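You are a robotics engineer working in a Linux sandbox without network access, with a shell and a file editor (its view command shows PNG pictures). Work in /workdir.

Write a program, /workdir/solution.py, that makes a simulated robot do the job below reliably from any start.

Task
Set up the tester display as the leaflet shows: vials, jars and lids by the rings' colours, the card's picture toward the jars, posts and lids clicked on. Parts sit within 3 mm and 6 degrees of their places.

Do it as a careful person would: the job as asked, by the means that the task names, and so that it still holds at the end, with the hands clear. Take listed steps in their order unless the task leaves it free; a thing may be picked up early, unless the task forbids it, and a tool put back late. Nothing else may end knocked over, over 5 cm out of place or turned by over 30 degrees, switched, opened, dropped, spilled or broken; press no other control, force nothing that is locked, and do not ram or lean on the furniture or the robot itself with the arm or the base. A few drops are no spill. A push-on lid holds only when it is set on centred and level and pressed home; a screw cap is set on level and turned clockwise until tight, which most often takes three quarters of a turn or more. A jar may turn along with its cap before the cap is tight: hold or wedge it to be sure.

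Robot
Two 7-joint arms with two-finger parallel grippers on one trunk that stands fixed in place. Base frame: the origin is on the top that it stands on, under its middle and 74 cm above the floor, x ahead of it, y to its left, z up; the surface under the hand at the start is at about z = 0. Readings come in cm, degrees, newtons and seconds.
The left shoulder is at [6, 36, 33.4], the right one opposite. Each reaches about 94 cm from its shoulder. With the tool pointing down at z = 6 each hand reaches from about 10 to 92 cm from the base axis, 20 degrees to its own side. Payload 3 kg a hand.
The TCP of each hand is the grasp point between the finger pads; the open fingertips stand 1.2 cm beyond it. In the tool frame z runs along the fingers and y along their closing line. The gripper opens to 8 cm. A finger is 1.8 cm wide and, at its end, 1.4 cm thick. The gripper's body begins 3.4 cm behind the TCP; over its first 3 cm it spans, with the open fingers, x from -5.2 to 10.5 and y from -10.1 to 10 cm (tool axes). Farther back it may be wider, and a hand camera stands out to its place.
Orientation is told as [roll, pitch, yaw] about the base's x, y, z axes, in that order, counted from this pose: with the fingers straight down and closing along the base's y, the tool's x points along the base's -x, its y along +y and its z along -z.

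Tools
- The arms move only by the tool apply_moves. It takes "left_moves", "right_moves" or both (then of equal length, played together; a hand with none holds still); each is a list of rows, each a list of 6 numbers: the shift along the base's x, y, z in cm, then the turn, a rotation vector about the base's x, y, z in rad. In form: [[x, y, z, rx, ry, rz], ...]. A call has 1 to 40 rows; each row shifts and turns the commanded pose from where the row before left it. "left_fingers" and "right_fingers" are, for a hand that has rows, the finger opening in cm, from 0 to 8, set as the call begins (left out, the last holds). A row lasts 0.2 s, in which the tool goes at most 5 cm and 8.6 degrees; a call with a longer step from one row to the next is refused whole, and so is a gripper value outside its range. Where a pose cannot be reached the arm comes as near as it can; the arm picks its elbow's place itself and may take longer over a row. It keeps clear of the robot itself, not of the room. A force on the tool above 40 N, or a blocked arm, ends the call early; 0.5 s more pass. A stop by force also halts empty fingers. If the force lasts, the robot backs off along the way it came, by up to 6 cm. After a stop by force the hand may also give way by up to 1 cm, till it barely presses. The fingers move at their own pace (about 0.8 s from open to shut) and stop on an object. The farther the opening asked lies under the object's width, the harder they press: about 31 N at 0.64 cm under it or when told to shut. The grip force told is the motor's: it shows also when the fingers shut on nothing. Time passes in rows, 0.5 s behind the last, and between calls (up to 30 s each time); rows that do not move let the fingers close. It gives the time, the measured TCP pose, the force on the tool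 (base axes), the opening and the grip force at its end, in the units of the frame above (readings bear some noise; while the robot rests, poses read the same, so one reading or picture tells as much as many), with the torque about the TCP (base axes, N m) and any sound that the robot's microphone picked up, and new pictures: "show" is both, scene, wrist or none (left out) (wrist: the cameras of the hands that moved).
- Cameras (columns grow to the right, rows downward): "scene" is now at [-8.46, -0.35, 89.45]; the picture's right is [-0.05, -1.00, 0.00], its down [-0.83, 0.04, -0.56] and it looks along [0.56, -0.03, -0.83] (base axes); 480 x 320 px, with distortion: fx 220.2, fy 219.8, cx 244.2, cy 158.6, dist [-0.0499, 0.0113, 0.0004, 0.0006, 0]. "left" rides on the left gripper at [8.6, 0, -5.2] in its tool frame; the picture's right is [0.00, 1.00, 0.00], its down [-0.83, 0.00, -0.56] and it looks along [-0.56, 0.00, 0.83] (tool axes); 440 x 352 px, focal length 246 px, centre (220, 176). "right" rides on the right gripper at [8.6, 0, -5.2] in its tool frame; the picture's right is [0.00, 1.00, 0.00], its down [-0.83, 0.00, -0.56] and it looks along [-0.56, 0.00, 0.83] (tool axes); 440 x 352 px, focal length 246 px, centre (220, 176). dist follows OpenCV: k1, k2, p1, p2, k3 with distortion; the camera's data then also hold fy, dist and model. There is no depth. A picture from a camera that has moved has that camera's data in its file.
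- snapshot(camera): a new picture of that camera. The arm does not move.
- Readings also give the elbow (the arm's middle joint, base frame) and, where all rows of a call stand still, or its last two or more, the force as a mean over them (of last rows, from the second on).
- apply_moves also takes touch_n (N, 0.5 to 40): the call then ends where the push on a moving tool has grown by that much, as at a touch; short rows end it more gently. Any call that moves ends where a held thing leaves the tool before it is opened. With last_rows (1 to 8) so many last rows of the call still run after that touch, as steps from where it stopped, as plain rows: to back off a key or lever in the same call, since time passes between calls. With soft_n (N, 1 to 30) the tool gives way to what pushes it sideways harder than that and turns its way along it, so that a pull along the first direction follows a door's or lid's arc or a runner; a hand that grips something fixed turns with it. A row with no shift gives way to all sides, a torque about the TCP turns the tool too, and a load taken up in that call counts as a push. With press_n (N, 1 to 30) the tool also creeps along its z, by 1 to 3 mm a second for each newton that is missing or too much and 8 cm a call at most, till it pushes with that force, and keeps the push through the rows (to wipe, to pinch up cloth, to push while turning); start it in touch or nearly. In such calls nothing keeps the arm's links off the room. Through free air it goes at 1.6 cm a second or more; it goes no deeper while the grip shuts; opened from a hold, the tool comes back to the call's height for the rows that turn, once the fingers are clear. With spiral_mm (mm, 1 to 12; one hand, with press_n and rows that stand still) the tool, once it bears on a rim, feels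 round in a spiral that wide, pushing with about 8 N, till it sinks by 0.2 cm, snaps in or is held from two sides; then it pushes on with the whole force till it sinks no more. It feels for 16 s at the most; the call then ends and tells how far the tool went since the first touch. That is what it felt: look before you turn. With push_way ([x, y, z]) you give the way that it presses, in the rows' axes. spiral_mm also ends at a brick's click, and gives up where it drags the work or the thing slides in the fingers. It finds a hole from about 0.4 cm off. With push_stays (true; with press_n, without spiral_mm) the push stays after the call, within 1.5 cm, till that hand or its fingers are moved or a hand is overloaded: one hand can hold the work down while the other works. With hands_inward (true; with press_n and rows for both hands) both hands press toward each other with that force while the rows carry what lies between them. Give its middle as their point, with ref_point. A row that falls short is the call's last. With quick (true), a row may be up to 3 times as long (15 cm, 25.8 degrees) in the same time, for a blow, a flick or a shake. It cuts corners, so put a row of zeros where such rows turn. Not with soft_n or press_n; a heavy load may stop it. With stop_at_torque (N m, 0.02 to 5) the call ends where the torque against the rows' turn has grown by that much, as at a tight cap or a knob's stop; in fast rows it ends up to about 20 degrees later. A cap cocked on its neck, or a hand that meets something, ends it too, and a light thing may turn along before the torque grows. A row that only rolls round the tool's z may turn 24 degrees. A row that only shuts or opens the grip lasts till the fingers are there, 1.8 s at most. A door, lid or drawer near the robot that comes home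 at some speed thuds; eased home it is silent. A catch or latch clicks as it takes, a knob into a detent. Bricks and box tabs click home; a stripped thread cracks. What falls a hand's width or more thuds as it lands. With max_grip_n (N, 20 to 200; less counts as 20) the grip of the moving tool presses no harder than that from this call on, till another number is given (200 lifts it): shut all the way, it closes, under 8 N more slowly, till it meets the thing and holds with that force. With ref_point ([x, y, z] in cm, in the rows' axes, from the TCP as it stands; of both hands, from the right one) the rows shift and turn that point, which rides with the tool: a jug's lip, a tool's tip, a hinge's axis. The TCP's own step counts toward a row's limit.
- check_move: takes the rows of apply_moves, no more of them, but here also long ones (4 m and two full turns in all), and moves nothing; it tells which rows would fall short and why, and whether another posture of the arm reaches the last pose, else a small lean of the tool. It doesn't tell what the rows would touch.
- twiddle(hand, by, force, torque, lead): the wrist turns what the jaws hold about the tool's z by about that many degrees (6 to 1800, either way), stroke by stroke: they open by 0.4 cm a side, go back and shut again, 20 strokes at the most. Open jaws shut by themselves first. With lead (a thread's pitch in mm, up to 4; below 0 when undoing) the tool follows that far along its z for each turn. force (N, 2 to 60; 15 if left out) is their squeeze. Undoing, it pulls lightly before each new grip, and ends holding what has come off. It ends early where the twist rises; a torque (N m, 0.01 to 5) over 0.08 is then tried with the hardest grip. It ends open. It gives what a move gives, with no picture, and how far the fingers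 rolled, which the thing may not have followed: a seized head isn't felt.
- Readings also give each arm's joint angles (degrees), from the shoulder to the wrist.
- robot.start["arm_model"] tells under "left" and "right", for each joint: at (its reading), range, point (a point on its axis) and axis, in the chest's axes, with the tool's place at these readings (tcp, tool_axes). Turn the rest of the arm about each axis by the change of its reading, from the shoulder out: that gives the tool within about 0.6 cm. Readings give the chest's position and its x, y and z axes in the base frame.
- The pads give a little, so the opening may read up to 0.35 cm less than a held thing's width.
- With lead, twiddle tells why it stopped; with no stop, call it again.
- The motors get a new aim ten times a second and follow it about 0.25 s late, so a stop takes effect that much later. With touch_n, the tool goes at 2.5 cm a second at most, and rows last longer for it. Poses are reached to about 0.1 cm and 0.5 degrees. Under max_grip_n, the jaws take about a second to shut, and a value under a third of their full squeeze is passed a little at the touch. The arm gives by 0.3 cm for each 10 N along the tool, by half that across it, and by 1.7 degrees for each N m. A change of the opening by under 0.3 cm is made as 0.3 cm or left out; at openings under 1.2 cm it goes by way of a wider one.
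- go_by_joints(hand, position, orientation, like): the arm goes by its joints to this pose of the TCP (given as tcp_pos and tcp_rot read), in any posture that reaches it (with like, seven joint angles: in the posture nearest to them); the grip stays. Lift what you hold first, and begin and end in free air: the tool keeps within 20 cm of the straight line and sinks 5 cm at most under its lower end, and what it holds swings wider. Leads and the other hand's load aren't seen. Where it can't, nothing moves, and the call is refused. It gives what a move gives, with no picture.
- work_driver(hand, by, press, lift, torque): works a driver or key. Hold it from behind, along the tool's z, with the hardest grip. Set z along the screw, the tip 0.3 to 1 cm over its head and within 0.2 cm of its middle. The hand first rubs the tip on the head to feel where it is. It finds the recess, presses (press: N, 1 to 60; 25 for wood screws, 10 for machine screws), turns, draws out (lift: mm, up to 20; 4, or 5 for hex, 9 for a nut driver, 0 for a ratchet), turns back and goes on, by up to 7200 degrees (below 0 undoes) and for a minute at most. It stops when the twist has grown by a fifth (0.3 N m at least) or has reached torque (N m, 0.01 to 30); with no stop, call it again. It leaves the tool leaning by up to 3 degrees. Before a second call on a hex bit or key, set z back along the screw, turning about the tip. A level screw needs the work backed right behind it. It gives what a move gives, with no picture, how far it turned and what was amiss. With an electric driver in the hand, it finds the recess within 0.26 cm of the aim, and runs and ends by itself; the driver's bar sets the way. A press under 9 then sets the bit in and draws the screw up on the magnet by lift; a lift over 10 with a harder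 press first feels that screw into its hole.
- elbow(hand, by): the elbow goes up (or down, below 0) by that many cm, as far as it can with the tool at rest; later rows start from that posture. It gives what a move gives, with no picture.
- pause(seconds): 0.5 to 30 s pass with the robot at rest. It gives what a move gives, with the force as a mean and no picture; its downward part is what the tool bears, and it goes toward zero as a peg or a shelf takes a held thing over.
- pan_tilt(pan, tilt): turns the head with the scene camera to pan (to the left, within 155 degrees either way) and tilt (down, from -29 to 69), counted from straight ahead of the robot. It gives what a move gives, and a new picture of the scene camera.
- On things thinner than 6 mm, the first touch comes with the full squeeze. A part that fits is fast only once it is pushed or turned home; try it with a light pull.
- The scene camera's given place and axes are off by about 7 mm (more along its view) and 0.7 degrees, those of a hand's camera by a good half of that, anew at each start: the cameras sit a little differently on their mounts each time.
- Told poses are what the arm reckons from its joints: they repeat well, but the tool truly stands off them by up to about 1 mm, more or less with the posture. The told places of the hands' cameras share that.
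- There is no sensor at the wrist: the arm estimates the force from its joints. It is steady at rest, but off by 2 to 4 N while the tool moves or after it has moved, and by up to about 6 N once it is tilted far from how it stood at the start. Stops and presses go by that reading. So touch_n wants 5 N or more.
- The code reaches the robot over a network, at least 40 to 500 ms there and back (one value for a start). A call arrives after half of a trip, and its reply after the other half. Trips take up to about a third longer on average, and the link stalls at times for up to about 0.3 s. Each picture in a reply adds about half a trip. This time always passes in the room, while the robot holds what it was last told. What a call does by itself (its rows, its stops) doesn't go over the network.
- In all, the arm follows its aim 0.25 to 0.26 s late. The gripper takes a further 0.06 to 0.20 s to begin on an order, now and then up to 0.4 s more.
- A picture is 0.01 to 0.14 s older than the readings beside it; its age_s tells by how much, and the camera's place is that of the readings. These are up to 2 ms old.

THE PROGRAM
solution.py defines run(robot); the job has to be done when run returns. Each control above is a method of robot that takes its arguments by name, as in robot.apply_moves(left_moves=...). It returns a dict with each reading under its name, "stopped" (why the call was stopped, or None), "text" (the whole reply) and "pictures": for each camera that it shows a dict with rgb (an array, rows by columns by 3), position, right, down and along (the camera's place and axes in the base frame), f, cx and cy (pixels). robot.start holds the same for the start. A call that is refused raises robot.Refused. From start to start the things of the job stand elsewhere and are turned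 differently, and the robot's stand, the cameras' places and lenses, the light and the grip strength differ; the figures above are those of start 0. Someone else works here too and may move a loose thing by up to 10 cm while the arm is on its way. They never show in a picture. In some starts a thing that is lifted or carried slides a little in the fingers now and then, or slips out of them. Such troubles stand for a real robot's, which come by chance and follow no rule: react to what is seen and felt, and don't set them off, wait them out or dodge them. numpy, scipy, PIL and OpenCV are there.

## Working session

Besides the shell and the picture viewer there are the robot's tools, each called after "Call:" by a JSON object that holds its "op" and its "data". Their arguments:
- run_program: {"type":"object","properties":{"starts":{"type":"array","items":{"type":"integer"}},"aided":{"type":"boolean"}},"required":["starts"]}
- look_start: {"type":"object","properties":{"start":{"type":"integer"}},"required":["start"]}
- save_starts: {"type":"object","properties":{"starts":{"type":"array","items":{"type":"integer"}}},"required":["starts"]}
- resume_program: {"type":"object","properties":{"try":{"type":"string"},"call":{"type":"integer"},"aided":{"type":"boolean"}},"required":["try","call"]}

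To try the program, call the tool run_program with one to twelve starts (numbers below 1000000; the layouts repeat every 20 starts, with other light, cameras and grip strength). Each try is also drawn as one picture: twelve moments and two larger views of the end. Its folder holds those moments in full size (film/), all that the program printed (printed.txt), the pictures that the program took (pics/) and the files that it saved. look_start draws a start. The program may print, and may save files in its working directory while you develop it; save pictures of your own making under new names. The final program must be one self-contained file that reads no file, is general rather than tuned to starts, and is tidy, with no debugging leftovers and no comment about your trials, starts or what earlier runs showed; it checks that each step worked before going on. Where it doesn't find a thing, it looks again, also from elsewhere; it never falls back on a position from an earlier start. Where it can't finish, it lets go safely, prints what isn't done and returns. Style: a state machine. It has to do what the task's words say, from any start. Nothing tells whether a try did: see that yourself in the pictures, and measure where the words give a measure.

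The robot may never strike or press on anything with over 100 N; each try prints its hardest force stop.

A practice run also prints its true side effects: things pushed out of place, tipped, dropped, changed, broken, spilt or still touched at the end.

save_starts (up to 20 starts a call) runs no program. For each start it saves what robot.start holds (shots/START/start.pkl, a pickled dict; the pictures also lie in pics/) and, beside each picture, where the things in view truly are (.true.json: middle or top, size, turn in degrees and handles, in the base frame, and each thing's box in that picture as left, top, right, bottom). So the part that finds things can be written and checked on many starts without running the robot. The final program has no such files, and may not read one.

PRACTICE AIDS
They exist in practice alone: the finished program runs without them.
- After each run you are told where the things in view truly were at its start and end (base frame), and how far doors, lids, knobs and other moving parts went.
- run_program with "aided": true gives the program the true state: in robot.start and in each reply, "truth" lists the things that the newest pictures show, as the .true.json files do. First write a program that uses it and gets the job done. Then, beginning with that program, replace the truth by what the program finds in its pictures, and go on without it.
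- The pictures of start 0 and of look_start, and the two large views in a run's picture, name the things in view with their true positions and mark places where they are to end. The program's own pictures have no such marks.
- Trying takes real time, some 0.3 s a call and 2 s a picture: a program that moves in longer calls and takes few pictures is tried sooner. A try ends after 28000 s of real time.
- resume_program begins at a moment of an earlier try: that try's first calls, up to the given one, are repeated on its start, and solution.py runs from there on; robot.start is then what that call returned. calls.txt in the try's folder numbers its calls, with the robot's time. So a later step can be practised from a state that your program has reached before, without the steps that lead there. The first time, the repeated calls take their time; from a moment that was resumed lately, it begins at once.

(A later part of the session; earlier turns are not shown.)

Call:
{"op": "run_program", "data": {"starts": [40,42,44,48,49,53,54,55,57,59]}}

```text
start 40: the program ran to its end; ended at 1373 s after 631 calls; force stops 0; side effects: none; picture: runs/038_start40/film.png
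truly, at the start (base frame, cm): display plinth middle [55.2, -2.2, 1.3], turned -70.0 degrees; display riser middle [48.0, -27.7, 2.6], turned 134.0 degrees; header card middle [36.2, -32.5, 4.8], turned 90.0 degrees; pink serum vial middle [67.5, -27.8, 3.2], turned 174.0 degrees; pink cream jar middle [68.4, 22.5, 1.6], turned -172.0 degrees; teal serum vial middle [58.1, -44.6, 3.8], turned -179.0 degrees; teal cream jar middle [61.7, 28.4, 2.2], turned -111.0 degrees; orange serum vial middle [67.3, -22.2, 1.1], turned 96.0 degrees; orange cream jar middle [52.0, 20.5, 2.2], turned 90.0 degrees; purple serum vial middle [67.0, -34.3, 3.2], turned -44.0 degrees; purple cream jar middle [52.0, 27.7, 2.2], turned 90.0 degrees; card post middle [41.0, 35.5, 4.6], turned 90.0 degrees; card post middle [52.0, 35.5, 4.6], turned 90.0 degrees; pink jar lid middle [38.0, 27.7, 1.3], turned 90.0 degrees; teal jar lid middle [38.0, 20.5, 1.3], turned 90.0 degrees; orange jar lid middle [45.0, 27.7, 1.3], turned 90.0 degrees
truly, at the end (base frame, cm): display plinth middle [55.1, -2.2, 1.3], turned -70.0 degrees; display riser middle [56.4, -1.8, 3.4], turned 110.0 degrees; header card middle [61.8, 0.1, 11.8], turned -70.0 degrees; pink serum vial middle [53.4, 6.4, 7.4], turned -156.0 degrees; pink cream jar middle [47.1, 4.1, 3.0], turned 158.0 degrees; teal serum vial middle [55.4, 0.9, 7.4], turned 48.0 degrees; teal cream jar middle [48.9, -1.3, 3.0], turned -130.0 degrees; orange serum vial middle [57.4, -4.5, 7.4], turned 77.0 degrees; orange cream jar middle [51.0, -6.9, 3.0], turned 65.0 degrees; purple serum vial middle [59.3, -9.9, 7.4], turned -37.0 degrees; purple cream jar middle [53.0, -12.3, 3.0], turned 72.0 degrees; card post middle [64.2, -6.4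, 5.4], turned 110.0 degrees; card post middle [59.4, 6.8, 5.4], turned 110.0 degrees; pink jar lid middle [47.1, 4.1, 4.5], turned 95.0 degrees; teal jar lid middle [48.9, -1.3, 4.5], turned -95.0 degrees; orange jar lid middle [51.0, -6.9, 4.5], turned 75.0 degrees
carry (post): practice drop
post: set
post: set
riser: set
card: set
carry (teal vial): practice drop
teal vial: set
purple vial: set
pink vial: set
carry (orange vial): practice drop
orange vial: set
carry (orange jar): practice drop
orange jar: set
carry (pink jar): practice drop
pink jar: set
carry (purple jar): practice drop
purple jar: set
teal jar: set
purple lid: set
carry (teal lid): practice drop
teal lid: set
carry (pink lid): practice drop
pink lid: set
orange lid: set
The display is set up.
calls 631 pics 136 sim 1373s real 2519s

start 42: the program ran to its end; ended at 1076 s after 591 calls; force stops 0; side effects: none; picture: runs/038_start42/film.png
truly, at the start (base frame, cm): display plinth middle [51.3, 3.2, 1.3], turned -107.0 degrees; display riser middle [46.5, -27.5, 2.6], turned 90.0 degrees; header card middle [36.2, -27.5, 4.8], turned 90.0 degrees; pink serum vial middle [59.1, -27.3, 3.8], turned 7.0 degrees; pink cream jar middle [67.6, 32.8, 1.6], turned 168.0 degrees; teal serum vial middle [66.6, -33.4, 1.1], turned -91.0 degrees; teal cream jar middle [59.0, 32.7, 2.2], turned 90.0 degrees; orange serum vial middle [67.6, -17.1, 3.2], turned 137.0 degrees; orange cream jar middle [52.0, 25.5, 2.2], turned 90.0 degrees; purple serum vial middle [65.4, -26.3, 3.2], turned 68.0 degrees; purple cream jar middle [52.0, 32.7, 2.2], turned 90.0 degrees; card post middle [41.0, 40.5, 4.6], turned 90.0 degrees; card post middle [52.0, 40.5, 4.6], turned 90.0 degrees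; pink jar lid middle [38.0, 32.7, 1.3], turned 90.0 degrees; teal jar lid middle [38.0, 25.5, 1.3], turned 90.0 degrees; orange jar lid middle [45.0, 32.7, 1.3], turned 90.0 degrees
truly, at the end (base frame, cm): display plinth middle [51.3, 3.2, 1.3], turned -107.0 degrees; display riser middle [52.7, 2.9, 3.4], turned 72.0 degrees; header card middle [58.1, 1.1, 11.8], turned -107.0 degrees; pink serum vial middle [55.3, 11.2, 7.4], turned 51.0 degrees; pink cream jar middle [48.6, 13.1, 3.0], turned 137.0 degrees; teal serum vial middle [53.6, 5.6, 7.4], turned -163.0 degrees; teal cream jar middle [47.0, 7.7, 3.0], turned 62.0 degrees; orange serum vial middle [51.8, 0.2, 7.4], turned 148.0 degrees; orange cream jar middle [45.2, 2.0, 3.0], turned -159.0 degrees; purple serum vial middle [50.0, -5.3, 7.4], turned 104.0 degrees; purple cream jar middle [43.5, -3.4, 3.0], turned 136.0 degrees; card post middle [56.1, -5.5, 5.4], turned 73.0 degrees; card post middle [60.1, 7.9, 5.4], turned 73.0 degrees; pink jar lid middle [48.6, 13.1, 4.5], turned 90.0 degrees; teal jar lid middle [47.0, 7.7, 4.5], turned 29.0 degrees; orange jar lid middle [45.2, 2.0, 4.5], turned 60.0 degrees
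post: set
post: set
riser: set
card: set
teal vial: set
pink vial: set
carry (purple vial): practice drop
purple vial: set
orange vial: set
carry (teal jar): practice drop
teal jar: set
carry (purple jar): practice drop
purple jar: set
carry (orange jar): practice drop
orange jar: set
carry (pink jar): practice drop
pink jar: set
purple lid: set
carry (pink lid): practice drop
pink lid: set
carry (orange lid): practice drop
orange lid: set
teal lid: set
The display is set up.
calls 591 pics 132 sim 1076s real 1911s

start 44: the program ran to its end; ended at 1839 s after 733 calls; force stops 0; side effects: none; picture: runs/038_start44/film.png
truly, at the start (base frame, cm): display plinth middle [54.3, -6.2, 1.3], turned 170.0 degrees; display riser middle [48.9, -32.8, 2.6], turned -99.0 degrees; header card middle [35.8, -38.0, 4.8], turned 92.0 degrees; pink serum vial middle [67.3, -27.6, 3.2], turned 4.0 degrees; pink cream jar middle [67.6, 11.1, 1.6], turned -6.0 degrees; teal serum vial middle [54.3, -48.0, 3.8], turned 68.0 degrees; teal cream jar middle [64.5, 21.8, 1.9], turned -22.0 degrees; orange serum vial middle [58.3, -28.5, 3.8], turned -167.0 degrees; orange cream jar middle [52.0, 15.5, 2.2], turned 90.0 degrees; purple serum vial middle [66.6, -43.5, 1.1], turned -90.0 degrees; purple cream jar middle [52.0, 22.7, 2.2], turned 90.0 degrees; card post middle [41.0, 30.5, 4.6], turned 90.0 degrees; card post middle [52.0, 30.5, 4.6], turned 90.0 degrees; pink jar lid middle [38.0, 22.7, 1.3], turned 90.0 degrees; teal jar lid middle [38.8, 14.6, 1.3], turned 178.0 degrees; orange jar lid middle [45.0, 22.7, 1.3], turned 90.0 degrees
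truly, at the end (base frame, cm): display plinth middle [54.3, -6.2, 1.3], turned 170.0 degrees; display riser middle [54.1, -7.6, 3.4], turned -10.0 degrees; header card middle [53.0, -13.2, 11.8], turned 170.0 degrees; pink serum vial middle [62.7, -9.0, 7.4], turned 31.0 degrees; pink cream jar middle [63.8, -2.4, 3.0], turned -21.0 degrees; teal serum vial middle [57.0, -8.0, 7.4], turned 113.0 degrees; teal cream jar middle [58.2, -1.4, 3.0], turned 135.0 degrees; orange serum vial middle [51.3, -7.0, 7.4], turned 148.0 degrees; orange cream jar middle [52.4, -0.4, 3.0], turned 75.0 degrees; purple serum vial middle [45.5, -6.1, 7.4], turned -78.0 degrees; purple cream jar middle [46.6, 0.7, 3.0], turned 64.0 degrees; card post middle [59.9, -14.4, 5.4], turned -10.0 degrees; card post middle [46.2, -12.0, 5.4], turned 170.0 degrees; pink jar lid middle [63.8, -2.4, 4.5], turned 60.0 degrees; teal jar lid middle [58.2, -1.4, 4.5], turned -107.0 degrees; orange jar lid middle [52.4, -0.4, 4.5], turned 75.0 degrees
carry (post): practice drop
post: set
approach (post): no grip is free and in reach
press (post): it does not click
press (post): it does not click
post: set
carry (riser): practice drop
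riser: set
card: set
purple vial: set
carry (pink vial): practice drop
pink vial: set
orange vial: set
teal vial: set
orange jar: set
carry (purple jar): practice drop
purple jar: set
pink jar: set
carry (teal jar): practice drop
teal jar: set
orange lid: set
carry (purple lid): practice drop
teal lid: set
purple lid: set
pink lid: set
The display is set up.
calls 731 pics 157 sim 1839s real 3197s

start 48: the program ran to its end; ended at 1297 s after 641 calls; force stops 0; side effects: none; picture: runs/038_start48/film.png
truly, at the start (base frame, cm): display plinth middle [45.0, -1.8, 1.3], turned 88.0 degrees; display riser middle [43.5, -27.1, 2.6], turned 76.0 degrees; header card middle [36.2, -32.5, 4.8], turned 90.0 degrees; pink serum vial middle [66.8, -30.1, 1.1], turned -88.0 degrees; pink cream jar middle [59.9, 21.3, 2.2], turned -148.0 degrees; teal serum vial middle [58.0, -44.5, 3.8], turned 60.0 degrees; teal cream jar middle [61.1, 28.3, 2.2], turned 89.0 degrees; orange serum vial middle [66.8, -24.9, 3.2], turned -35.0 degrees; orange cream jar middle [51.4, 19.8, 2.2], turned 90.0 degrees; purple serum vial middle [66.9, -35.0, 3.2], turned 129.0 degrees; purple cream jar middle [55.6, 27.0, 2.2], turned 90.0 degrees; card post middle [40.4, 34.8, 4.6], turned 90.0 degrees; card post middle [51.4, 34.8, 4.6], turned 90.0 degrees; pink jar lid middle [38.6, 25.1, 1.3], turned -159.0 degrees; teal jar lid middle [37.9, 18.3, 1.3], turned -116.0 degrees; orange jar lid middle [44.4, 27.0, 1.3], turned 90.0 degrees
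truly, at the end (base frame, cm): display plinth middle [45.0, -1.8, 1.3], turned 88.0 degrees; display riser middle [43.7, -1.7, 3.4], turned 88.0 degrees; header card middle [38.0, -1.6, 11.8], turned 88.0 degrees; pink serum vial middle [43.3, -10.3, 7.4], turned -159.0 degrees; pink cream jar middle [50.2, -10.7, 3.0], turned -173.0 degrees; teal serum vial middle [43.6, -4.6, 7.4], turned 103.0 degrees; teal cream jar middle [50.5, -4.9, 3.0], turned 173.0 degrees; orange serum vial middle [43.8, 1.2, 7.4], turned -6.0 degrees; orange cream jar middle [50.6, 1.0, 3.0], turned 98.0 degrees; purple cream jar middle [50.8, 6.8, 3.0], turned 83.0 degrees; card post middle [38.2, 5.4, 5.4], turned 88.0 degrees; card post middle [37.7, -8.6, 5.4], turned 88.0 degrees; pink jar lid middle [50.2, -10.7, 4.5], turned 107.0 degrees; teal jar lid middle [50.5, -4.9, 4.5], turned -146.0 degrees; orange jar lid middle [50.6, 1.0, 4.5], turned 57.0 degrees; purple jar lid middle [50.8, 6.8, 4.5], turned 91.0 degrees
post: set
post: set
riser: set
card: set
carry (pink vial): practice drop
teal vial: set
orange vial: set
purple vial: set
pink vial: set
carry (orange jar): practice drop
pink jar: set
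carry (purple jar): practice drop
purple jar: set
carry (teal jar): practice drop
teal jar: set
orange jar: set
carry (purple lid): practice drop
purple lid: set
carry (orange lid): practice drop
orange lid: set
carry (teal lid): practice drop
teal lid: set
carry (pink lid): practice drop
pink lid: set
The display is set up.
calls 641 pics 137 sim 1297s real 2422s

start 49: the program ran to its end; ended at 952 s after 535 calls; force stops 0; side effects: none; picture: runs/038_start49/film.png
truly, at the start (base frame, cm): display plinth middle [51.3, 8.3, 1.3], turned 87.0 degrees; display riser middle [44.5, -22.5, 2.6], turned -71.0 degrees; header card middle [36.2, -22.5, 4.8], turned 90.0 degrees; pink serum vial middle [57.0, -19.3, 3.8], turned -134.0 degrees; pink cream jar middle [64.1, 26.1, 1.9], turned -37.0 degrees; teal serum vial middle [59.1, -39.0, 1.1], turned 3.0 degrees; teal cream jar middle [59.0, 37.7, 2.2], turned 90.0 degrees; orange serum vial middle [61.8, -14.9, 3.8], turned -94.0 degrees; orange cream jar middle [53.1, 26.9, 2.2], turned 50.0 degrees; purple serum vial middle [65.5, -26.2, 3.2], turned 147.0 degrees; purple cream jar middle [52.0, 37.7, 2.2], turned 90.0 degrees; card post middle [41.0, 45.5, 4.6], turned 90.0 degrees; card post middle [52.0, 45.5, 4.6], turned 90.0 degrees; pink jar lid middle [38.0, 37.7, 1.3], turned 90.0 degrees; teal jar lid middle [38.0, 30.5, 1.3], turned 90.0 degrees; orange jar lid middle [45.1, 35.6, 1.3], turned -13.0 degrees
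truly, at the end (base frame, cm): display plinth middle [51.3, 8.3, 1.3], turned 87.0 degrees; display riser middle [50.0, 8.4, 3.4], turned 87.0 degrees; header card middle [44.2, 8.7, 11.8], turned 87.0 degrees; pink serum vial middle [49.6, -0.4, 7.4], turned -85.0 degrees; pink cream jar middle [56.4, -0.6, 3.0], turned -7.0 degrees; teal serum vial middle [49.9, 5.4, 7.4], turned -99.0 degrees; teal cream jar middle [56.6, 5.2, 3.0], turned 60.0 degrees; orange serum vial middle [50.2, 11.2, 7.4], turned -64.0 degrees; orange cream jar middle [57.0, 10.9, 3.0], turned 7.0 degrees; purple serum vial middle [50.5, 17.0, 7.4], turned -167.0 degrees; purple cream jar middle [57.2, 16.7, 3.0], turned 60.0 degrees; card post middle [44.6, 15.7, 5.4], turned 87.0 degrees; card post middle [43.9, 1.7, 5.4], turned 87.0 degrees; pink jar lid middle [56.4, -0.6, 4.5], turned 45.0 degrees; teal jar lid middle [56.6, 5.2, 4.5], turned 56.0 degrees; orange jar lid middle [57.0, 10.9, 4.5], turned -25.0 degrees
post: set
post: set
riser: set
card: set
teal vial: set
purple vial: set
carry (pink vial): practice drop
pink vial: set
orange vial: set
purple jar: set
teal jar: set
carry (orange jar): practice drop
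orange jar: set
pink jar: set
carry (orange lid): practice drop
purple lid: set
orange lid: set
carry (pink lid): practice drop
carry (teal lid): practice drop
pink lid: set
teal lid: set
The display is set up.
calls 535 pics 122 sim 952s real 1708s

start 53: the program ran to its end; ended at 1673 s after 676 calls; force stops 0; side effects: none; picture: runs/038_start53/film.png
truly, at the start (base frame, cm): display plinth middle [57.3, 1.3, 1.3], turned 11.0 degrees; display riser middle [47.5, -28.0, 2.6], turned 108.0 degrees; header card middle [36.2, -32.5, 4.8], turned 90.0 degrees; pink serum vial middle [67.9, -29.2, 3.2], turned 75.0 degrees; pink cream jar middle [59.0, 20.5, 2.2], turned 90.0 degrees; teal serum vial middle [56.2, -48.5, 1.1], turned 2.0 degrees; teal cream jar middle [66.8, 16.7, 1.6], turned 86.0 degrees; orange serum vial middle [56.0, -22.1, 3.8], turned -75.0 degrees; orange cream jar middle [52.0, 20.5, 2.2], turned 90.0 degrees; purple serum vial middle [61.2, -35.8, 3.8], turned 7.0 degrees; purple cream jar middle [52.0, 27.7, 2.2], turned 90.0 degrees; card post middle [41.0, 35.5, 4.6], turned 90.0 degrees; card post middle [52.0, 35.5, 4.6], turned 90.0 degrees; pink jar lid middle [38.0, 27.7, 1.3], turned 90.0 degrees; teal jar lid middle [38.0, 20.5, 1.3], turned 90.0 degrees; orange jar lid middle [45.0, 27.7, 1.3], turned 90.0 degrees
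truly, at the end (base frame, cm): display plinth middle [57.3, 1.3, 1.3], turned 11.0 degrees; display riser middle [56.9, 2.6, 3.4], turned 11.0 degrees; header card middle [55.8, 8.2, 11.8], turned 11.0 degrees; pink serum vial middle [48.4, 0.9, 7.4], turned 109.0 degrees; pink cream jar middle [49.8, -5.9, 3.0], turned 47.0 degrees; teal serum vial middle [54.1, 2.0, 7.4], turned 135.0 degrees; teal cream jar middle [48.2, -38.8, 2.2], turned -146.0 degrees; orange serum vial middle [59.8, 3.1, 7.4], turned -60.0 degrees; orange cream jar middle [61.1, -3.5, 3.0], turned 109.0 degrees; purple serum vial middle [65.4, 4.3, 7.4], turned 37.0 degrees; purple cream jar middle [66.9, -2.4, 3.0], turned 32.0 degrees; card post middle [62.7, 9.6, 5.4], turned 11.0 degrees; card post middle [49.0, 6.9, 5.4], turned -169.0 degrees; pink jar lid middle [38.0, 27.7, 1.3], turned 90.0 degrees; teal jar lid middle [38.0, 20.5, 1.3], turned 90.0 degrees; orange jar lid middle [45.0, 27.7, 1.3], turned 90.0 degrees
carry (post): practice drop
post: set
post: set
carry (riser): the right hand was stopped: stopped in row 11 (right hand): the held thing left the tool; the commanded pose is now the measured one
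riser: set
card: set
carry (teal vial): practice drop
carry (pink vial): practice drop
pink vial: set
teal vial: set
purple vial: set
orange vial: set
carry (purple jar): practice drop
purple jar: set
carry (orange jar): practice drop
carry (orange jar): the right hand was stopped: stopped in row 6 (right hand): the held thing left the tool; the commanded pose is now the measured one
orange jar: set
carry (pink jar): practice drop
pink jar: set
carry (teal jar): practice drop
approach (teal jar): it is not where it was
approach (teal jar): it is not where it was
approach (teal jar): it is not where it was
approach (teal jar): it is not where it was
Not done: teal jar, pink lid, teal lid, orange lid, purple lid
calls 676 pics 139 sim 1673s real 2871s

start 54: the program ran to its end; ended at 1971 s after 860 calls; force stops 0; side effects: none; picture: runs/038_start54/film.png
truly, at the start (base frame, cm): display plinth middle [52.1, -2.0, 1.3], turned 82.0 degrees; display riser middle [46.3, -31.9, 2.6], turned 91.0 degrees; header card middle [36.0, -32.0, 4.8], turned 91.0 degrees; pink serum vial middle [56.6, -30.1, 3.8], turned 68.0 degrees; pink cream jar middle [67.9, 20.3, 1.6], turned 155.0 degrees; teal serum vial middle [40.6, -38.0, 3.8], turned -48.0 degrees; teal cream jar middle [67.3, 28.1, 1.6], turned -132.0 degrees; orange serum vial middle [57.7, -23.4, 3.8], turned 91.0 degrees; orange cream jar middle [52.0, 20.5, 2.2], turned 90.0 degrees; purple serum vial middle [57.8, -34.6, 3.8], turned 91.0 degrees; purple cream jar middle [53.1, 27.3, 2.2], turned -28.0 degrees; card post middle [41.0, 35.5, 4.6], turned 90.0 degrees; card post middle [52.0, 35.5, 4.6], turned 90.0 degrees; pink jar lid middle [38.0, 27.7, 1.3], turned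 90.0 degrees; teal jar lid middle [38.0, 20.5, 1.3], turned 90.0 degrees; orange jar lid middle [45.0, 27.7, 1.3], turned 90.0 degrees
truly, at the end (base frame, cm): display plinth middle [52.0, -2.7, 1.3], turned 82.0 degrees; display riser middle [50.6, -2.5, 3.4], turned 83.0 degrees; header card middle [44.9, -1.8, 11.8], turned 82.0 degrees; card post middle [44.0, -8.7, 5.4], turned 82.0 degrees; card post middle [45.8, 5.2, 5.4], turned 82.0 degrees; pink jar lid middle [56.2, -12.0, 4.5], turned 56.0 degrees; teal jar lid middle [57.0, -6.3, 4.5], turned 121.0 degrees; orange jar lid middle [57.8, -0.6, 4.5], turned 78.0 degrees; purple jar lid middle [58.6, 5.2, 4.5], turned -59.0 degrees; printed yellow t-shirt middle [32.9, -56.3, 3.2], its own corners (two of the hem, then the upper outer ends) [[32.5, -48.4, 0.1], [33.3, -55.6, 0.1], [23.1, -61.2, 0.1], [40.6, -50.8, 0.1]], the middle of its top edge [30.7, -64.7, 0.5], 20% lying open
carry (post): practice drop
carry (post): practice drop
approach (post): no grip is free and in reach
post: set
approach (post): the right hand does not reach its goal
post: set
carry (riser): practice drop
insert (riser): it stands on the rim of its seat
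riser: set
card: set
carry (purple vial): practice drop
purple vial: set
pink vial: set
orange vial: set
carry (teal vial): practice drop
align (teal vial): the display is not seen where it stood
align (teal vial): the display is not seen where it stood
align (teal vial): the display is not seen where it stood
align (teal vial): the display is not seen where it stood
teal vial: set
carry (purple jar): practice drop
purple jar: set
carry (orange jar): practice drop
orange jar: set
carry (pink jar): practice drop
pink jar: set
carry (teal jar): practice drop
teal jar: set
orange lid: set
carry (teal lid): practice drop
grasp (teal lid): the fingers met something on the way down
teal lid: set
carry (pink lid): practice drop
pink lid: set
carry (purple lid): practice drop
purple lid: set
The display is set up.
calls 860 pics 201 sim 1971s real 3402s

start 55: the program ran to its end; ended at 1183 s after 633 calls; force stops 0; side effects: none; picture: runs/038_start55/film.png
truly, at the start (base frame, cm): display plinth middle [53.3, 8.8, 1.3], turned 157.0 degrees; display riser middle [65.4, -24.8, 2.4], turned 98.0 degrees; header card middle [36.8, -20.6, 4.8], turned 89.0 degrees; pink serum vial middle [58.6, -18.2, 3.8], turned 89.0 degrees; pink cream jar middle [67.8, 38.7, 1.6], turned 130.0 degrees; teal serum vial middle [55.4, -30.4, 3.8], turned 141.0 degrees; teal cream jar middle [59.0, 37.7, 2.2], turned 90.0 degrees; orange serum vial middle [58.8, -12.6, 3.8], turned 89.0 degrees; orange cream jar middle [56.3, 29.3, 2.2], turned -1.0 degrees; purple serum vial middle [58.5, -23.8, 3.8], turned 89.0 degrees; purple cream jar middle [52.0, 37.7, 2.2], turned 90.0 degrees; card post middle [41.0, 45.5, 4.6], turned 90.0 degrees; card post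 middle [52.0, 45.5, 4.6], turned 90.0 degrees; pink jar lid middle [38.0, 37.7, 1.3], turned 90.0 degrees; teal jar lid middle [38.0, 30.5, 1.3], turned 90.0 degrees; orange jar lid middle [45.0, 37.7, 1.3], turned 90.0 degrees
truly, at the end (base frame, cm): display plinth middle [53.3, 8.8, 1.3], turned 157.0 degrees; display riser middle [52.7, 7.5, 3.4], turned -23.0 degrees; header card middle [50.7, 2.2, 11.8], turned 157.0 degrees; pink serum vial middle [60.8, 4.2, 7.4], turned 103.0 degrees; pink cream jar middle [63.5, 10.5, 3.0], turned 103.0 degrees; teal serum vial middle [55.4, 6.5, 7.4], turned -175.0 degrees; teal cream jar middle [58.1, 12.7, 3.0], turned 56.0 degrees; orange serum vial middle [50.1, 8.7, 7.4], turned -167.0 degrees; orange cream jar middle [52.8, 15.0, 3.0], turned -12.0 degrees; purple serum vial middle [44.7, 11.0, 7.4], turned 104.0 degrees; purple cream jar middle [47.5, 17.2, 3.0], turned 44.0 degrees; card post middle [44.1, 4.9, 5.4], turned 157.0 degrees; card post middle [57.0, -0.5, 5.4], turned 157.0 degrees; pink jar lid middle [63.5, 10.5, 4.5], turned 152.0 degrees; teal jar lid middle [58.1, 12.7, 4.5], turned 48.0 degrees; orange jar lid middle [52.8, 15.0, 4.5], turned 111.0 degrees
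post: set
carry (post): practice drop
post: set
riser: set
card: set
carry (pink vial): practice drop
pink vial: set
orange vial: set
purple vial: set
teal vial: set
carry (purple jar): practice drop
purple jar: set
carry (teal jar): practice drop
teal jar: set
carry (pink jar): practice drop
pink jar: set
carry (orange jar): practice drop
grasp (orange jar): the left hand was stopped: stopped in row 4 (left hand): the held thing left the tool; the commanded pose is now the measured one
orange jar: set
purple lid: set
carry (teal lid): practice drop
teal lid: set
carry (orange lid): practice drop
orange lid: set
pink lid: set
The display is set up.
calls 631 pics 136 sim 1183s real 2139s

start 57: the program ran to its end; ended at 1401 s after 725 calls; force stops 0; side effects: none; picture: runs/038_start57/film.png
truly, at the start (base frame, cm): display plinth middle [55.1, 8.3, 1.3], turned -8.0 degrees; display riser middle [46.5, -17.8, 2.6], turned 124.0 degrees; header card middle [36.2, -27.5, 4.8], turned 90.0 degrees; pink serum vial middle [57.3, -25.5, 3.8], turned -42.0 degrees; pink cream jar middle [67.9, 23.7, 1.6], turned -110.0 degrees; teal serum vial middle [61.9, -43.3, 1.1], turned 3.0 degrees; teal cream jar middle [67.8, 31.1, 1.6], turned 21.0 degrees; orange serum vial middle [66.5, -19.4, 3.2], turned 60.0 degrees; orange cream jar middle [51.8, 25.8, 2.2], turned 91.0 degrees; purple serum vial middle [61.7, -29.2, 3.8], turned -72.0 degrees; purple cream jar middle [51.7, 33.0, 2.2], turned 91.0 degrees; card post middle [40.6, 40.6, 4.6], turned 91.0 degrees; card post middle [51.6, 40.8, 4.6], turned 91.0 degrees; pink jar lid middle [37.7, 32.7, 1.3], turned 91.0 degrees; teal jar lid middle [37.0, 26.5, 1.3], turned 124.0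 degrees; orange jar lid middle [44.5, 33.9, 1.3], turned -70.0 degrees
truly, at the end (base frame, cm): display plinth middle [55.1, 8.3, 1.3], turned -8.0 degrees; display riser middle [55.3, 9.6, 3.4], turned -8.0 degrees; header card middle [56.2, 15.3, 11.8], turned -8.0 degrees; pink serum vial middle [46.8, 10.8, 7.4], turned -12.0 degrees; pink cream jar middle [45.7, 4.1, 3.0], turned -4.0 degrees; teal serum vial middle [52.5, 10.0, 7.4], turned 108.0 degrees; teal cream jar middle [51.4, 3.2, 3.0], turned -9.0 degrees; orange serum vial middle [58.2, 9.1, 7.4], turned 84.0 degrees; orange cream jar middle [57.2, 2.4, 3.0], turned -149.0 degrees; purple serum vial middle [64.0, 8.3, 7.4], turned -69.0 degrees; purple cream jar middle [62.9, 1.6, 3.0], turned 78.0 degrees; card post middle [63.0, 14.3, 5.4], turned 172.0 degrees; card post middle [49.2, 16.3, 5.4], turned 172.0 degrees; pink jar lid middle [45.7, 4.1, 4.5], turned 78.0 degrees; teal jar lid middle [51.4, 3.2, 4.5], turned 108.0 degrees; orange jar lid middle [57.2, 2.4, 4.5], turned 128.0 degrees
carry (post): practice drop
post: set
carry (post): practice drop
post: set
riser: set
card: set
carry (teal vial): practice drop
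approach (teal vial): no grip is free and in reach
carry (purple vial): practice drop
purple vial: set
carry (pink vial): practice drop
pink vial: set
carry (orange vial): practice drop
orange vial: set
teal vial: set
carry (purple jar): practice drop
purple jar: set
pink jar: set
teal jar: set
carry (orange jar): practice drop
orange jar: set
carry (teal lid): practice drop
teal lid: set
carry (pink lid): practice drop
pink lid: set
carry (orange lid): practice drop
orange lid: set
carry (purple lid): practice drop
purple lid: set
The display is set up.
calls 723 pics 153 sim 1401s real 2689s

start 59: the program ran to its end; ended at 1545 s after 697 calls; force stops 0; side effects: none; picture: runs/038_start59/film.png
truly, at the start (base frame, cm): display plinth middle [53.3, -7.2, 1.3], turned 154.0 degrees; display riser middle [47.1, -33.7, 2.6], turned 104.0 degrees; header card middle [36.2, -37.5, 4.8], turned 90.0 degrees; pink serum vial middle [61.1, -34.6, 3.8], turned -166.0 degrees; pink cream jar middle [68.8, 17.3, 1.6], turned 66.0 degrees; teal serum vial middle [66.8, -50.2, 1.1], turned -95.0 degrees; teal cream jar middle [61.1, 22.9, 2.2], turned -18.0 degrees; orange serum vial middle [62.4, -30.1, 3.8], turned -5.0 degrees; orange cream jar middle [52.0, 15.5, 2.2], turned 90.0 degrees; purple serum vial middle [60.1, -42.0, 3.8], turned 133.0 degrees; purple cream jar middle [52.0, 22.7, 2.2], turned 90.0 degrees; card post middle [41.0, 30.5, 4.6], turned 90.0 degrees; card post middle [52.0, 30.5, 4.6], turned 90.0 degrees; pink jar lid middle [38.0, 22.7, 1.3], turned 90.0 degrees; teal jar lid middle [38.0, 15.5, 1.3], turned 90.0 degrees; orange jar lid middle [45.0, 22.7, 1.3], turned 90.0 degrees
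truly, at the end (base frame, cm): display plinth middle [53.4, -7.2, 1.3], turned 154.0 degrees; display riser middle [52.8, -8.5, 3.4], turned -26.0 degrees; header card middle [50.2, -13.5, 11.8], turned 155.0 degrees; pink serum vial middle [60.7, -12.2, 7.4], turned -76.0 degrees; pink cream jar middle [63.6, -6.1, 3.0], turned -24.0 degrees; teal serum vial middle [55.4, -9.7, 7.4], turned -158.0 degrees; teal cream jar middle [58.4, -3.5, 3.0], turned -57.0 degrees; orange serum vial middle [50.2, -7.2, 7.4], turned -25.0 degrees; orange cream jar middle [53.1, -1.0, 3.0], turned 72.0 degrees; purple serum vial middle [45.0, -4.6, 7.4], turned -152.0 degrees; purple cream jar middle [47.9, 1.5, 3.0], turned 31.0 degrees; card post middle [44.0, -10.6, 5.4], turned -26.0 degrees; card post middle [56.6, -16.6, 5.4], turned -26.0 degrees; pink jar lid middle [63.6, -6.1, 4.5], turned 135.0 degrees; teal jar lid middle [58.4, -3.5, 4.5], turned 94.0 degrees; orange jar lid middle [53.1, -1.0, 4.5], turned 93.0 degrees
carry (post): practice drop
carry (post): practice drop
post: set
post: set
riser: set
card: set
carry (teal vial): practice drop
teal vial: set
pink vial: set
purple vial: set
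carry (orange vial): practice drop
orange vial: set
teal jar: set
carry (purple jar): practice drop
purple jar: set
carry (orange jar): practice drop
orange jar: set
carry (pink jar): the left hand was stopped: stopped in row 2 (left hand): the held thing left the tool; the commanded pose is now the measured one
pink jar: set
purple lid: set
carry (orange lid): practice drop
orange lid: set
carry (teal lid): practice drop
teal lid: set
carry (pink lid): practice drop
pink lid: set
The display is set up.
calls 697 pics 148 sim 1544s real 2723s
```

```bash
cd /workdir/runs; grep -B3 "FORCED DROP teal jar" 038_start53/log.txt | cut -c1-150; awk "/FORCED DROP teal jar/{f=1} f" 038_start53/log.txt | grep "find .* teal jar\|match .* teal jar\|TROUBLE\|go_by.*, 1[0-9]\.[0-9], \|== find_parts\|scene" | cut -c1-125 | head -60
```

```text
[528  1227s r2068]     apply r 5  [53.9, -9.24, 11.47] [-0.1, -8.0, 124.4] F [0.9, 0.7, 0.7] g 3.66 J [25, 20, 3, 127, 12, 34, -107] ez 60.11  
[529  1228s r2069]     apply r 2 {'right_fingers': 4.66} [55.5, -4.9, 11.42] [0.1, -7.9, 124.4] F [0.1, 0.6, 0.1] g 4.66 J [27, 25, 4, 119, 11, 37, -1
[530  1230s r2071]     apply r 1 {'right_fingers': 0.0} [55.49, -4.94, 11.43] [-0.1, -8.0, 124.4] F [-0.2, 0.7, -0.1] g 0.0 J [27, 25, 4, 119, 11, 37,
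[530  1230s r2071] FORCED DROP teal jar 5 7
[530  1230s r2071] !! TROUBLE carry teal jar practice drop
[533  1236s r2076] == find_parts teal jar 
[534  1238s r2077]     go_by r 0  [55.46, -5.93, 34.02] [-0.2, 18.0, 90.0] F [0.8, 0.9, -0.5] g 0.59 J [33, 11, 3, 102, -16, 
[536  1240s r2089]   find 112 teal jar q0.00 v0.00 
[539  1248s r2096]     pic 113 scene
[540  1252s r2100]     go_by r 0  [50.16, -23.4, 33.99] [0.2, 18.1, 150.2] F [1.3, -0.4, 0.1] g 7.99 J [18, -21, 1, 143, -18,
[542  1254s r2107]   find 114 teal jar q0.69 v1.00 (54.98,-17.53,2.22) y-77.0 t95.5
[542  1254s r2112]   find 114 teal jar q0.73 v1.00 (54.93,-17.46,2.04) y-142.5 t98.9
[545  1267s r2125]     go_by l 0  [56.1, -5.15, 33.94] [0.1, 17.9, -89.9] F [2.2, 1.6, 1.1] g 6.36 J [42, 26, 2, 80, -14, 87,
[547  1268s r2127]   match 115 teal jar q0.46 v1.00 (54.77,-17.35,2.17) y-163.2 t93.7 d [-0.21  0.18 -0.04]
[547  1268s r2128]   find 115 teal jar q0.78 v1.00 (54.88,-14.61,1.91) y84.1 t90.7
[551  1304s r2285]   match 116 teal jar q0.62 v1.00 (55.10,-14.44,2.21) y-16.4 t91.8 d [0.22 0.17 0.3 ]
[551  1304s r2286]   find 116 teal jar q0.64 v1.00 (54.37,-14.34,2.32) y92.5 t93.4
[553  1308s r2290]   match 117 teal jar q0.54 v1.00 (55.17,-14.87,1.92) y-22.7 t97.6 d [ 0.13 -0.41 -0.24]
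[553  1308s r2293]   find 117 teal jar q0.00 v0.00 
[556  1314s r2300]   match 118 teal jar q0.50 v1.00 (55.38,-14.96,1.95) y-23.9 t99.1 d [ 0.21 -0.09  0.03]
[556  1314s r2304]   find 118 teal jar q0.00 v0.00 
[571  1356s r2347]   match 119 teal jar q0.34 v1.00 (47.48,-26.41,2.45) y-66.0 t90.3 d [-0.21  0.2  -0.05]
[571  1356s r2349]   find 119 teal jar q0.00 v0.00 
[571  1356s r2349] !! TROUBLE approach teal jar it is not where it was
[573  1361s r2353] == find_parts teal jar 
[574  1363s r2355]     go_by r 0  [47.68, -26.05, 33.99] [0.2, 17.8, 120.1] F [-2.1, 2.9, -1.1] g 7.99 J [20, -23, 0, 142, -2
[576  1365s r2359]   find 120 teal jar q0.74 v1.00 (48.45,-25.06,2.09) y-2.0 t96.8
[576  1365s r2362]   find 120 teal jar q0.74 v1.00 (48.45,-25.06,2.09) y-2.0 t96.8
[578  1374s r2370]     go_by r 0  [49.67, -15.15, 34.07] [-0.1, 18.0, -30.0] F [-1.0, 0.5, 0.7] g 7.99 J [17, -4, 3, 121, 14,
[580  1376s r2373]   match 121 teal jar q0.53 v1.00 (48.43,-25.70,2.13) y-23.3 t98.8 d [-0.02 -0.64  0.04]
[580  1376s r2376]   find 121 teal jar q0.74 v1.00 (46.15,-24.41,2.10) y119.1 t95.0
[584  1411s r2453]   match 122 teal jar q0.60 v1.00 (46.54,-24.11,2.39) y43.6 t97.9 d [0.39 0.3  0.29]
[584  1411s r2455]   find 122 teal jar q0.00 v0.00 
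[586  1415s r2459]   match 123 teal jar q0.52 v1.00 (46.62,-24.27,2.71) y49.1 t105.2 d [ 0.23 -0.16  0.18]
[586  1415s r2462]   find 123 teal jar q0.00 v0.00 
[589  1420s r2467]   match 124 teal jar q0.47 v1.00 (46.60,-24.39,2.85) y63.9 t111.3 d [-0.02 -0.12  0.14]
[589  1420s r2469]   find 124 teal jar q0.00 v0.00 
[603  1455s r2510]   match 125 teal jar q0.38 v1.00 (49.03,-38.34,2.49) y-89.2 t90.9 d [-0.12  0.42 -0.01]
[603  1455s r2511]   find 125 teal jar q0.00 v0.00 
[603  1455s r2511] !! TROUBLE approach teal jar it is not where it was
[605  1461s r2515] == find_parts teal jar 
[606  1465s r2518]     go_by r 0  [50.13, -37.22, 34.02] [0.1, 18.0, -179.9] F [-0.2, 2.5, -1.4] g 7.99 J [1, -27, -2, 151, -
[608  1466s r2522]   find 126 teal jar q0.76 v1.00 (50.03,-36.52,2.12) y22.5 t91.3
[608  1466s r2523]   find 126 teal jar q0.78 v1.00 (50.02,-36.54,2.03) y-25.0 t91.7
[610  1476s r2534]     go_by r 0  [50.31, -28.3, 34.01] [0.1, 18.1, 60.1] F [-0.7, 0.3, 0.0] g 7.99 J [12, -10, 3, 127, -13, 
[612  1478s r2537]   match 127 teal jar q0.62 v1.00 (50.11,-36.63,1.95) y-8.5 t92.4 d [ 0.08 -0.1  -0.17]
[612  1478s r2537]   find 127 teal jar q0.68 v1.00 (50.03,-36.22,2.22) y50.3 t99.4
[616  1513s r2661]   match 128 teal jar q0.51 v1.00 (50.28,-36.42,1.93) y-131.1 t85.5 d [ 0.2   0.13 -0.44]
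[616  1513s r2663]   find 128 teal jar q0.00 v0.00 
[618  1517s r2667]   match 129 teal jar q0.46 v1.00 (50.52,-36.63,1.91) y-114.5 t88.2 d [ 0.41 -0.1  -0.44]
[618  1517s r2669]   find 129 teal jar q0.64 v1.00 (47.82,-37.42,2.54) y-160.2 t100.9
[621  1522s r2674]   match 130 teal jar q0.67 v1.00 (47.85,-37.22,2.77) y96.1 t109.6 d [0.03 0.21 0.22]
[621  1522s r2675]   find 130 teal jar q0.00 v0.00 
[624  1527s r2681]   match 131 teal jar q0.63 v1.00 (47.97,-37.01,2.80) y86.4 t116.1 d [0.12 0.2  0.03]
[624  1527s r2683]   find 131 teal jar q0.00 v0.00 
[627  1532s r2688]   match 132 teal jar q0.50 v1.00 (48.12,-36.93,2.71) y81.6 t120.7 d [ 0.15  0.08 -0.09]
[627  1532s r2690]   find 132 teal jar q0.00 v0.00 
[641  1564s r2723]   match 133 teal jar q0.37 v1.00 (48.25,-31.42,2.98) y-1.8 t88.6 d [ 0.5  -0.11  0.48]
[641  1564s r2725]   find 133 teal jar q0.00 v0.00 
[641  1564s r2725] !! TROUBLE approach teal jar it is not where it was
[643  1569s r2729] == find_parts teal jar 
[644  1572s r2731]     go_by r 0  [49.3, -30.4, 34.03] [0.0, 18.0, -90.2] F [0.2, 0.8, -1.8] g 7.99 J [2, -20, -1, 139, 20, 6
[646  1574s r2734]   find 134 teal jar q0.72 v1.00 (48.77,-30.73,2.10) y133.8 t93.6
[646  1574s r2735]   find 134 teal jar q0.72 v1.00 (48.77,-30.73,2.10) y133.8 t93.6
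```

```bash
cd /workdir/runs; grep -m1 -B22 -A3 "TROUBLE align teal vial" 038_start54/log.txt | cut -c1-170; echo ...; grep -n "TROUBLE align teal vial\|== put_back\|== grasp teal vial\|== insert teal vial" 038_start54/log.txt | cut -c1-100; grep -m1 -B18 "TROUBLE align teal vial" 034_start51/log.txt | grep "match\|find\|held" | cut -c1-150
```

```text
[398   934s r1761]     apply r 3  [49.91, -14.52, 28.18] [0.3, -47.8, 176.1] F [-0.2, 1.7, -1.2] g 2.07 J [9, 21, 11, 99, 14, 104, -158] ez 60.0  
[399   935s r1763]     apply r 3  [58.91, -15.08, 28.14] [0.2, -47.8, 176.2] F [-1.3, 1.9, -1.4] g 2.07 J [10, 38, 9, 72, 12, 115, -157] ez 53.18  
[400   935s r1764]     pic 89 right
[400   935s r1766]   held teal vial q0.65 v0.78 meas [-0.01  0.06  0.02 -0.13 -0.06  0.16] sd [0.12 0.07 0.09 0.81 0.92 0.77] used [-0.    0.01  0.   -0.01 -0.01  0.01]
[400   935s r1766]   match 89 plinth q1.00 v0.07 (52.04,-2.82,-0.00) y82.2 t0.0 d [ 0.18 -0.04 -0.  ]
[400   935s r1766]   match 89 riser q0.00 v0.00 (50.50,-2.59,1.47) y82.6 t0.0 d [0. 0. 0.]
[401   935s r1770]     pic 90 right
[401   935s r1774]   held teal vial q0.66 v0.78 meas [-0.01  0.06  0.01 -0.09  0.27  0.11] sd [0.12 0.07 0.09 0.81 0.92 0.77] used [-0.    0.01  0.   -0.    0.06  0.  ]
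[401   935s r1774]   match 90 plinth q1.00 v0.07 (52.05,-2.83,-0.00) y82.2 t0.0 d [ 0.19 -0.05 -0.01]
[401   935s r1774]   match 90 riser q0.00 v0.00 (50.50,-2.59,1.47) y82.6 t0.0 d [0. 0. 0.]
[402   935s r1779]     pic 91 right
[402   935s r1785]   held teal vial q0.64 v0.78 meas [-0.01  0.05  0.01 -0.1  -0.03  0.11] sd [0.12 0.07 0.09 0.81 0.92 0.77] used [-0.    0.01  0.   -0.01 -0.    0.01]
[402   935s r1785]   match 91 plinth q1.00 v0.07 (52.05,-2.83,-0.00) y82.2 t0.0 d [ 0.19 -0.05 -0.01]
[402   935s r1785]   match 91 riser q0.00 v0.00 (50.50,-2.59,1.47) y82.6 t0.0 d [0. 0. 0.]
[403   935s r1790]     pic 92 right
[403   935s r1797]   held teal vial q0.66 v0.78 meas [-0.01  0.04  0.   -0.06  0.08  0.07] sd [0.12 0.07 0.09 0.81 0.91 0.77] used [-0.    0.01  0.   -0.    0.01  0.  ]
[403   935s r1797]   match 92 plinth q1.00 v0.07 (52.05,-2.83,-0.00) y82.2 t0.0 d [ 0.19 -0.06 -0.01]
[403   935s r1797]   match 92 riser q0.00 v0.00 (50.50,-2.59,1.47) y82.6 t0.0 d [0. 0. 0.]
[404   935s r1801]     pic 93 right
[404   935s r1804]   held teal vial q0.66 v0.78 meas [-0.    0.04  0.   -0.04  0.08  0.05] sd [0.12 0.07 0.09 0.81 0.93 0.77] used [-0.    0.    0.   -0.    0.01  0.  ]
[404   935s r1804]   match 93 plinth q1.00 v0.07 (52.04,-2.83,-0.00) y82.2 t0.0 d [ 0.18 -0.05 -0.01]
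[404   935s r1804]   match 93 riser q0.00 v0.00 (50.50,-2.59,1.47) y82.6 t0.0 d [0. 0. 0.]
[404   935s r1805] !! TROUBLE align teal vial the display is not seen where it stood
[404   935s r1805] == recover teal vial h19.90 off [ 8.14 -9.67]
[405   950s r1809]     apply r 1  [58.88, -15.09, 28.14] [0.2, -47.8, 176.2] F [-1.3, 2.1, -1.1] g 2.07 J [10, 38, 9, 72, 12, 115, -157] ez 53.3  
[405   950s r1809] == draw_back teal vial 
...
741:[371   875s r1650] == grasp teal vial 
774:[389   910s r1715] == grasp teal vial 
813:[404   935s r1805] !! TROUBLE align teal vial the display is not seen where it stood
856:[418   971s r1909] !! TROUBLE align teal vial the display is not seen where it stood
864:[420   980s r1926] == put_back teal vial 
884:[432  1026s r2002] == grasp teal vial 
919:[447  1052s r2096] !! TROUBLE align teal vial the display is not seen where it stood
959:[463  1093s r2179] !! TROUBLE align teal vial the display is not seen where it stood
966:[465  1098s r2187] == put_back teal vial 
987:[477  1151s r2274] == grasp teal vial 
1008:[487  1178s r2323] == insert teal vial 
[274   473s r 580]   held teal vial q0.71 v0.78 meas [-0.02  0.01  0.02 -0.09  0.59 -0.26] sd [0.13 0.08 0.09 0.87 0.74 0.75] used [-0.   -0.    0.   
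[274   473s r 580]   match 67 plinth q1.00 v0.02 (52.04,-6.95,0.00) y151.2 t0.0 d [-0.06  0.06 -0.  ]
[274   473s r 580]   match 67 riser q0.00 v0.00 (51.50,-8.25,1.48) y150.8 t0.2 d [0. 0. 0.]
[276   476s r 585]   held teal vial q0.63 v0.82 meas [-0.18 -0.04 -0.01 -0.09 -1.52 -0.22] sd [0.13 0.08 0.1  0.88 0.81 0.74] used [-0.02 -0.01 -0.   
[276   476s r 585]   match 68 plinth q0.00 v0.00 (52.10,-7.01,0.00) y151.3 t0.0 d [ 0.  0. -0.]
[276   476s r 585]   match 68 riser q0.00 v0.00 (51.50,-8.25,1.48) y150.8 t0.2 d [0. 0. 0.]
[278   479s r 591]   held teal vial q0.61 v0.80 meas [-0.2  -0.04  0.06 -0.06 -0.17 -0.18] sd [0.14 0.08 0.1  0.88 0.83 0.75] used [-0.02 -0.01  0.01 
[278   479s r 591]   match 69 plinth q0.00 v0.00 (52.10,-7.01,0.00) y151.3 t0.0 d [ 0.  0. -0.]
[278   479s r 591]   match 69 riser q0.00 v0.00 (51.50,-8.25,1.48) y150.8 t0.2 d [0. 0. 0.]
[279   479s r 595]   held teal vial q0.80 v0.77 meas [ 0.45 -0.1   0.04  0.07  3.9   0.14] sd [0.15 0.08 0.09 0.85 0.91 0.76] used [ 0.03 -0.01  0.01 
[279   479s r 595]   match 70 plinth q0.00 v0.00 (52.10,-7.01,0.00) y151.3 t0.0 d [ 0.  0. -0.]
[279   479s r 595]   match 70 riser q0.00 v0.00 (51.50,-8.25,1.48) y150.8 t0.2 d [0. 0. 0.]
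```

```bash
cd /workdir/dev; ls; wc -l p[0-9]_*.py; cat build.sh; ls /workdir/runs | tail -30
```

```text
build.sh
col.py
d1.py
d10.py
d11.py
d12.py
d13.py
d14.py
d15.py
d2.py
d3.py
d4.py
d5.py
d6.py
d7.py
d8.py
d9.py
e.py
e1.py
e10.py
e11.py
e12.py
e13.py
e2.py
e3.py
e4.py
e5.py
e6.py
e7.py
e8.py
e9.py
ed.py
inner.py
ins.py
lg.sh
lib.py
meas0.py
meas1.py
meas2.py
mont.py
moved.py
p1_geom.py
p2_parts.py
p3_vision.py
p4_arm.py
p5_world.py
p6_plan.py
p7_job.py
s_align.py
s_held.py
sim_plan.py
t.py
t1.py
t2.py
t3.py
t_box.py
t_card.py
t_feat.py
t_fit.py
t_lying.py
t_parts.py
t_post.py
t_post2.py
t_post3.py
t_post4.py
t_post5.py
t_riser.py
t_riser2.py
t_scene.py
tail.py
tune.py
xlib.py
   253 p1_geom.py
   105 p2_parts.py
   380 p3_vision.py
   202 p4_arm.py
   337 p5_world.py
   243 p6_plan.py
   574 p7_job.py
  2094 total
#!/bin/bash
# usage: build.sh [final] [extra python line]
cd /workdir
if [ "$1" = final ]; then cat dev/p[0-9]_*.py > solution.py; else cat dev/p[0-9]_*.py dev/tail.py > solution.py; echo "$1" >> solution.py; fi
python3 -m pyflakes solution.py 2>/dev/null | head; python3 -c "import ast;ast.parse(open('solution.py').read())"; wc -l solution.py
032_start79
032_start80
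032_start81
032_start82
032_start83
032_start84
033_start84
034_start41
034_start43
034_start45
034_start46
034_start47
034_start50
034_start51
034_start52
034_start56
034_start58
035_start41
036_start56
037_start41
038_start40
038_start42
038_start44
038_start48
038_start49
038_start53
038_start54
038_start55
038_start57
038_start59
```

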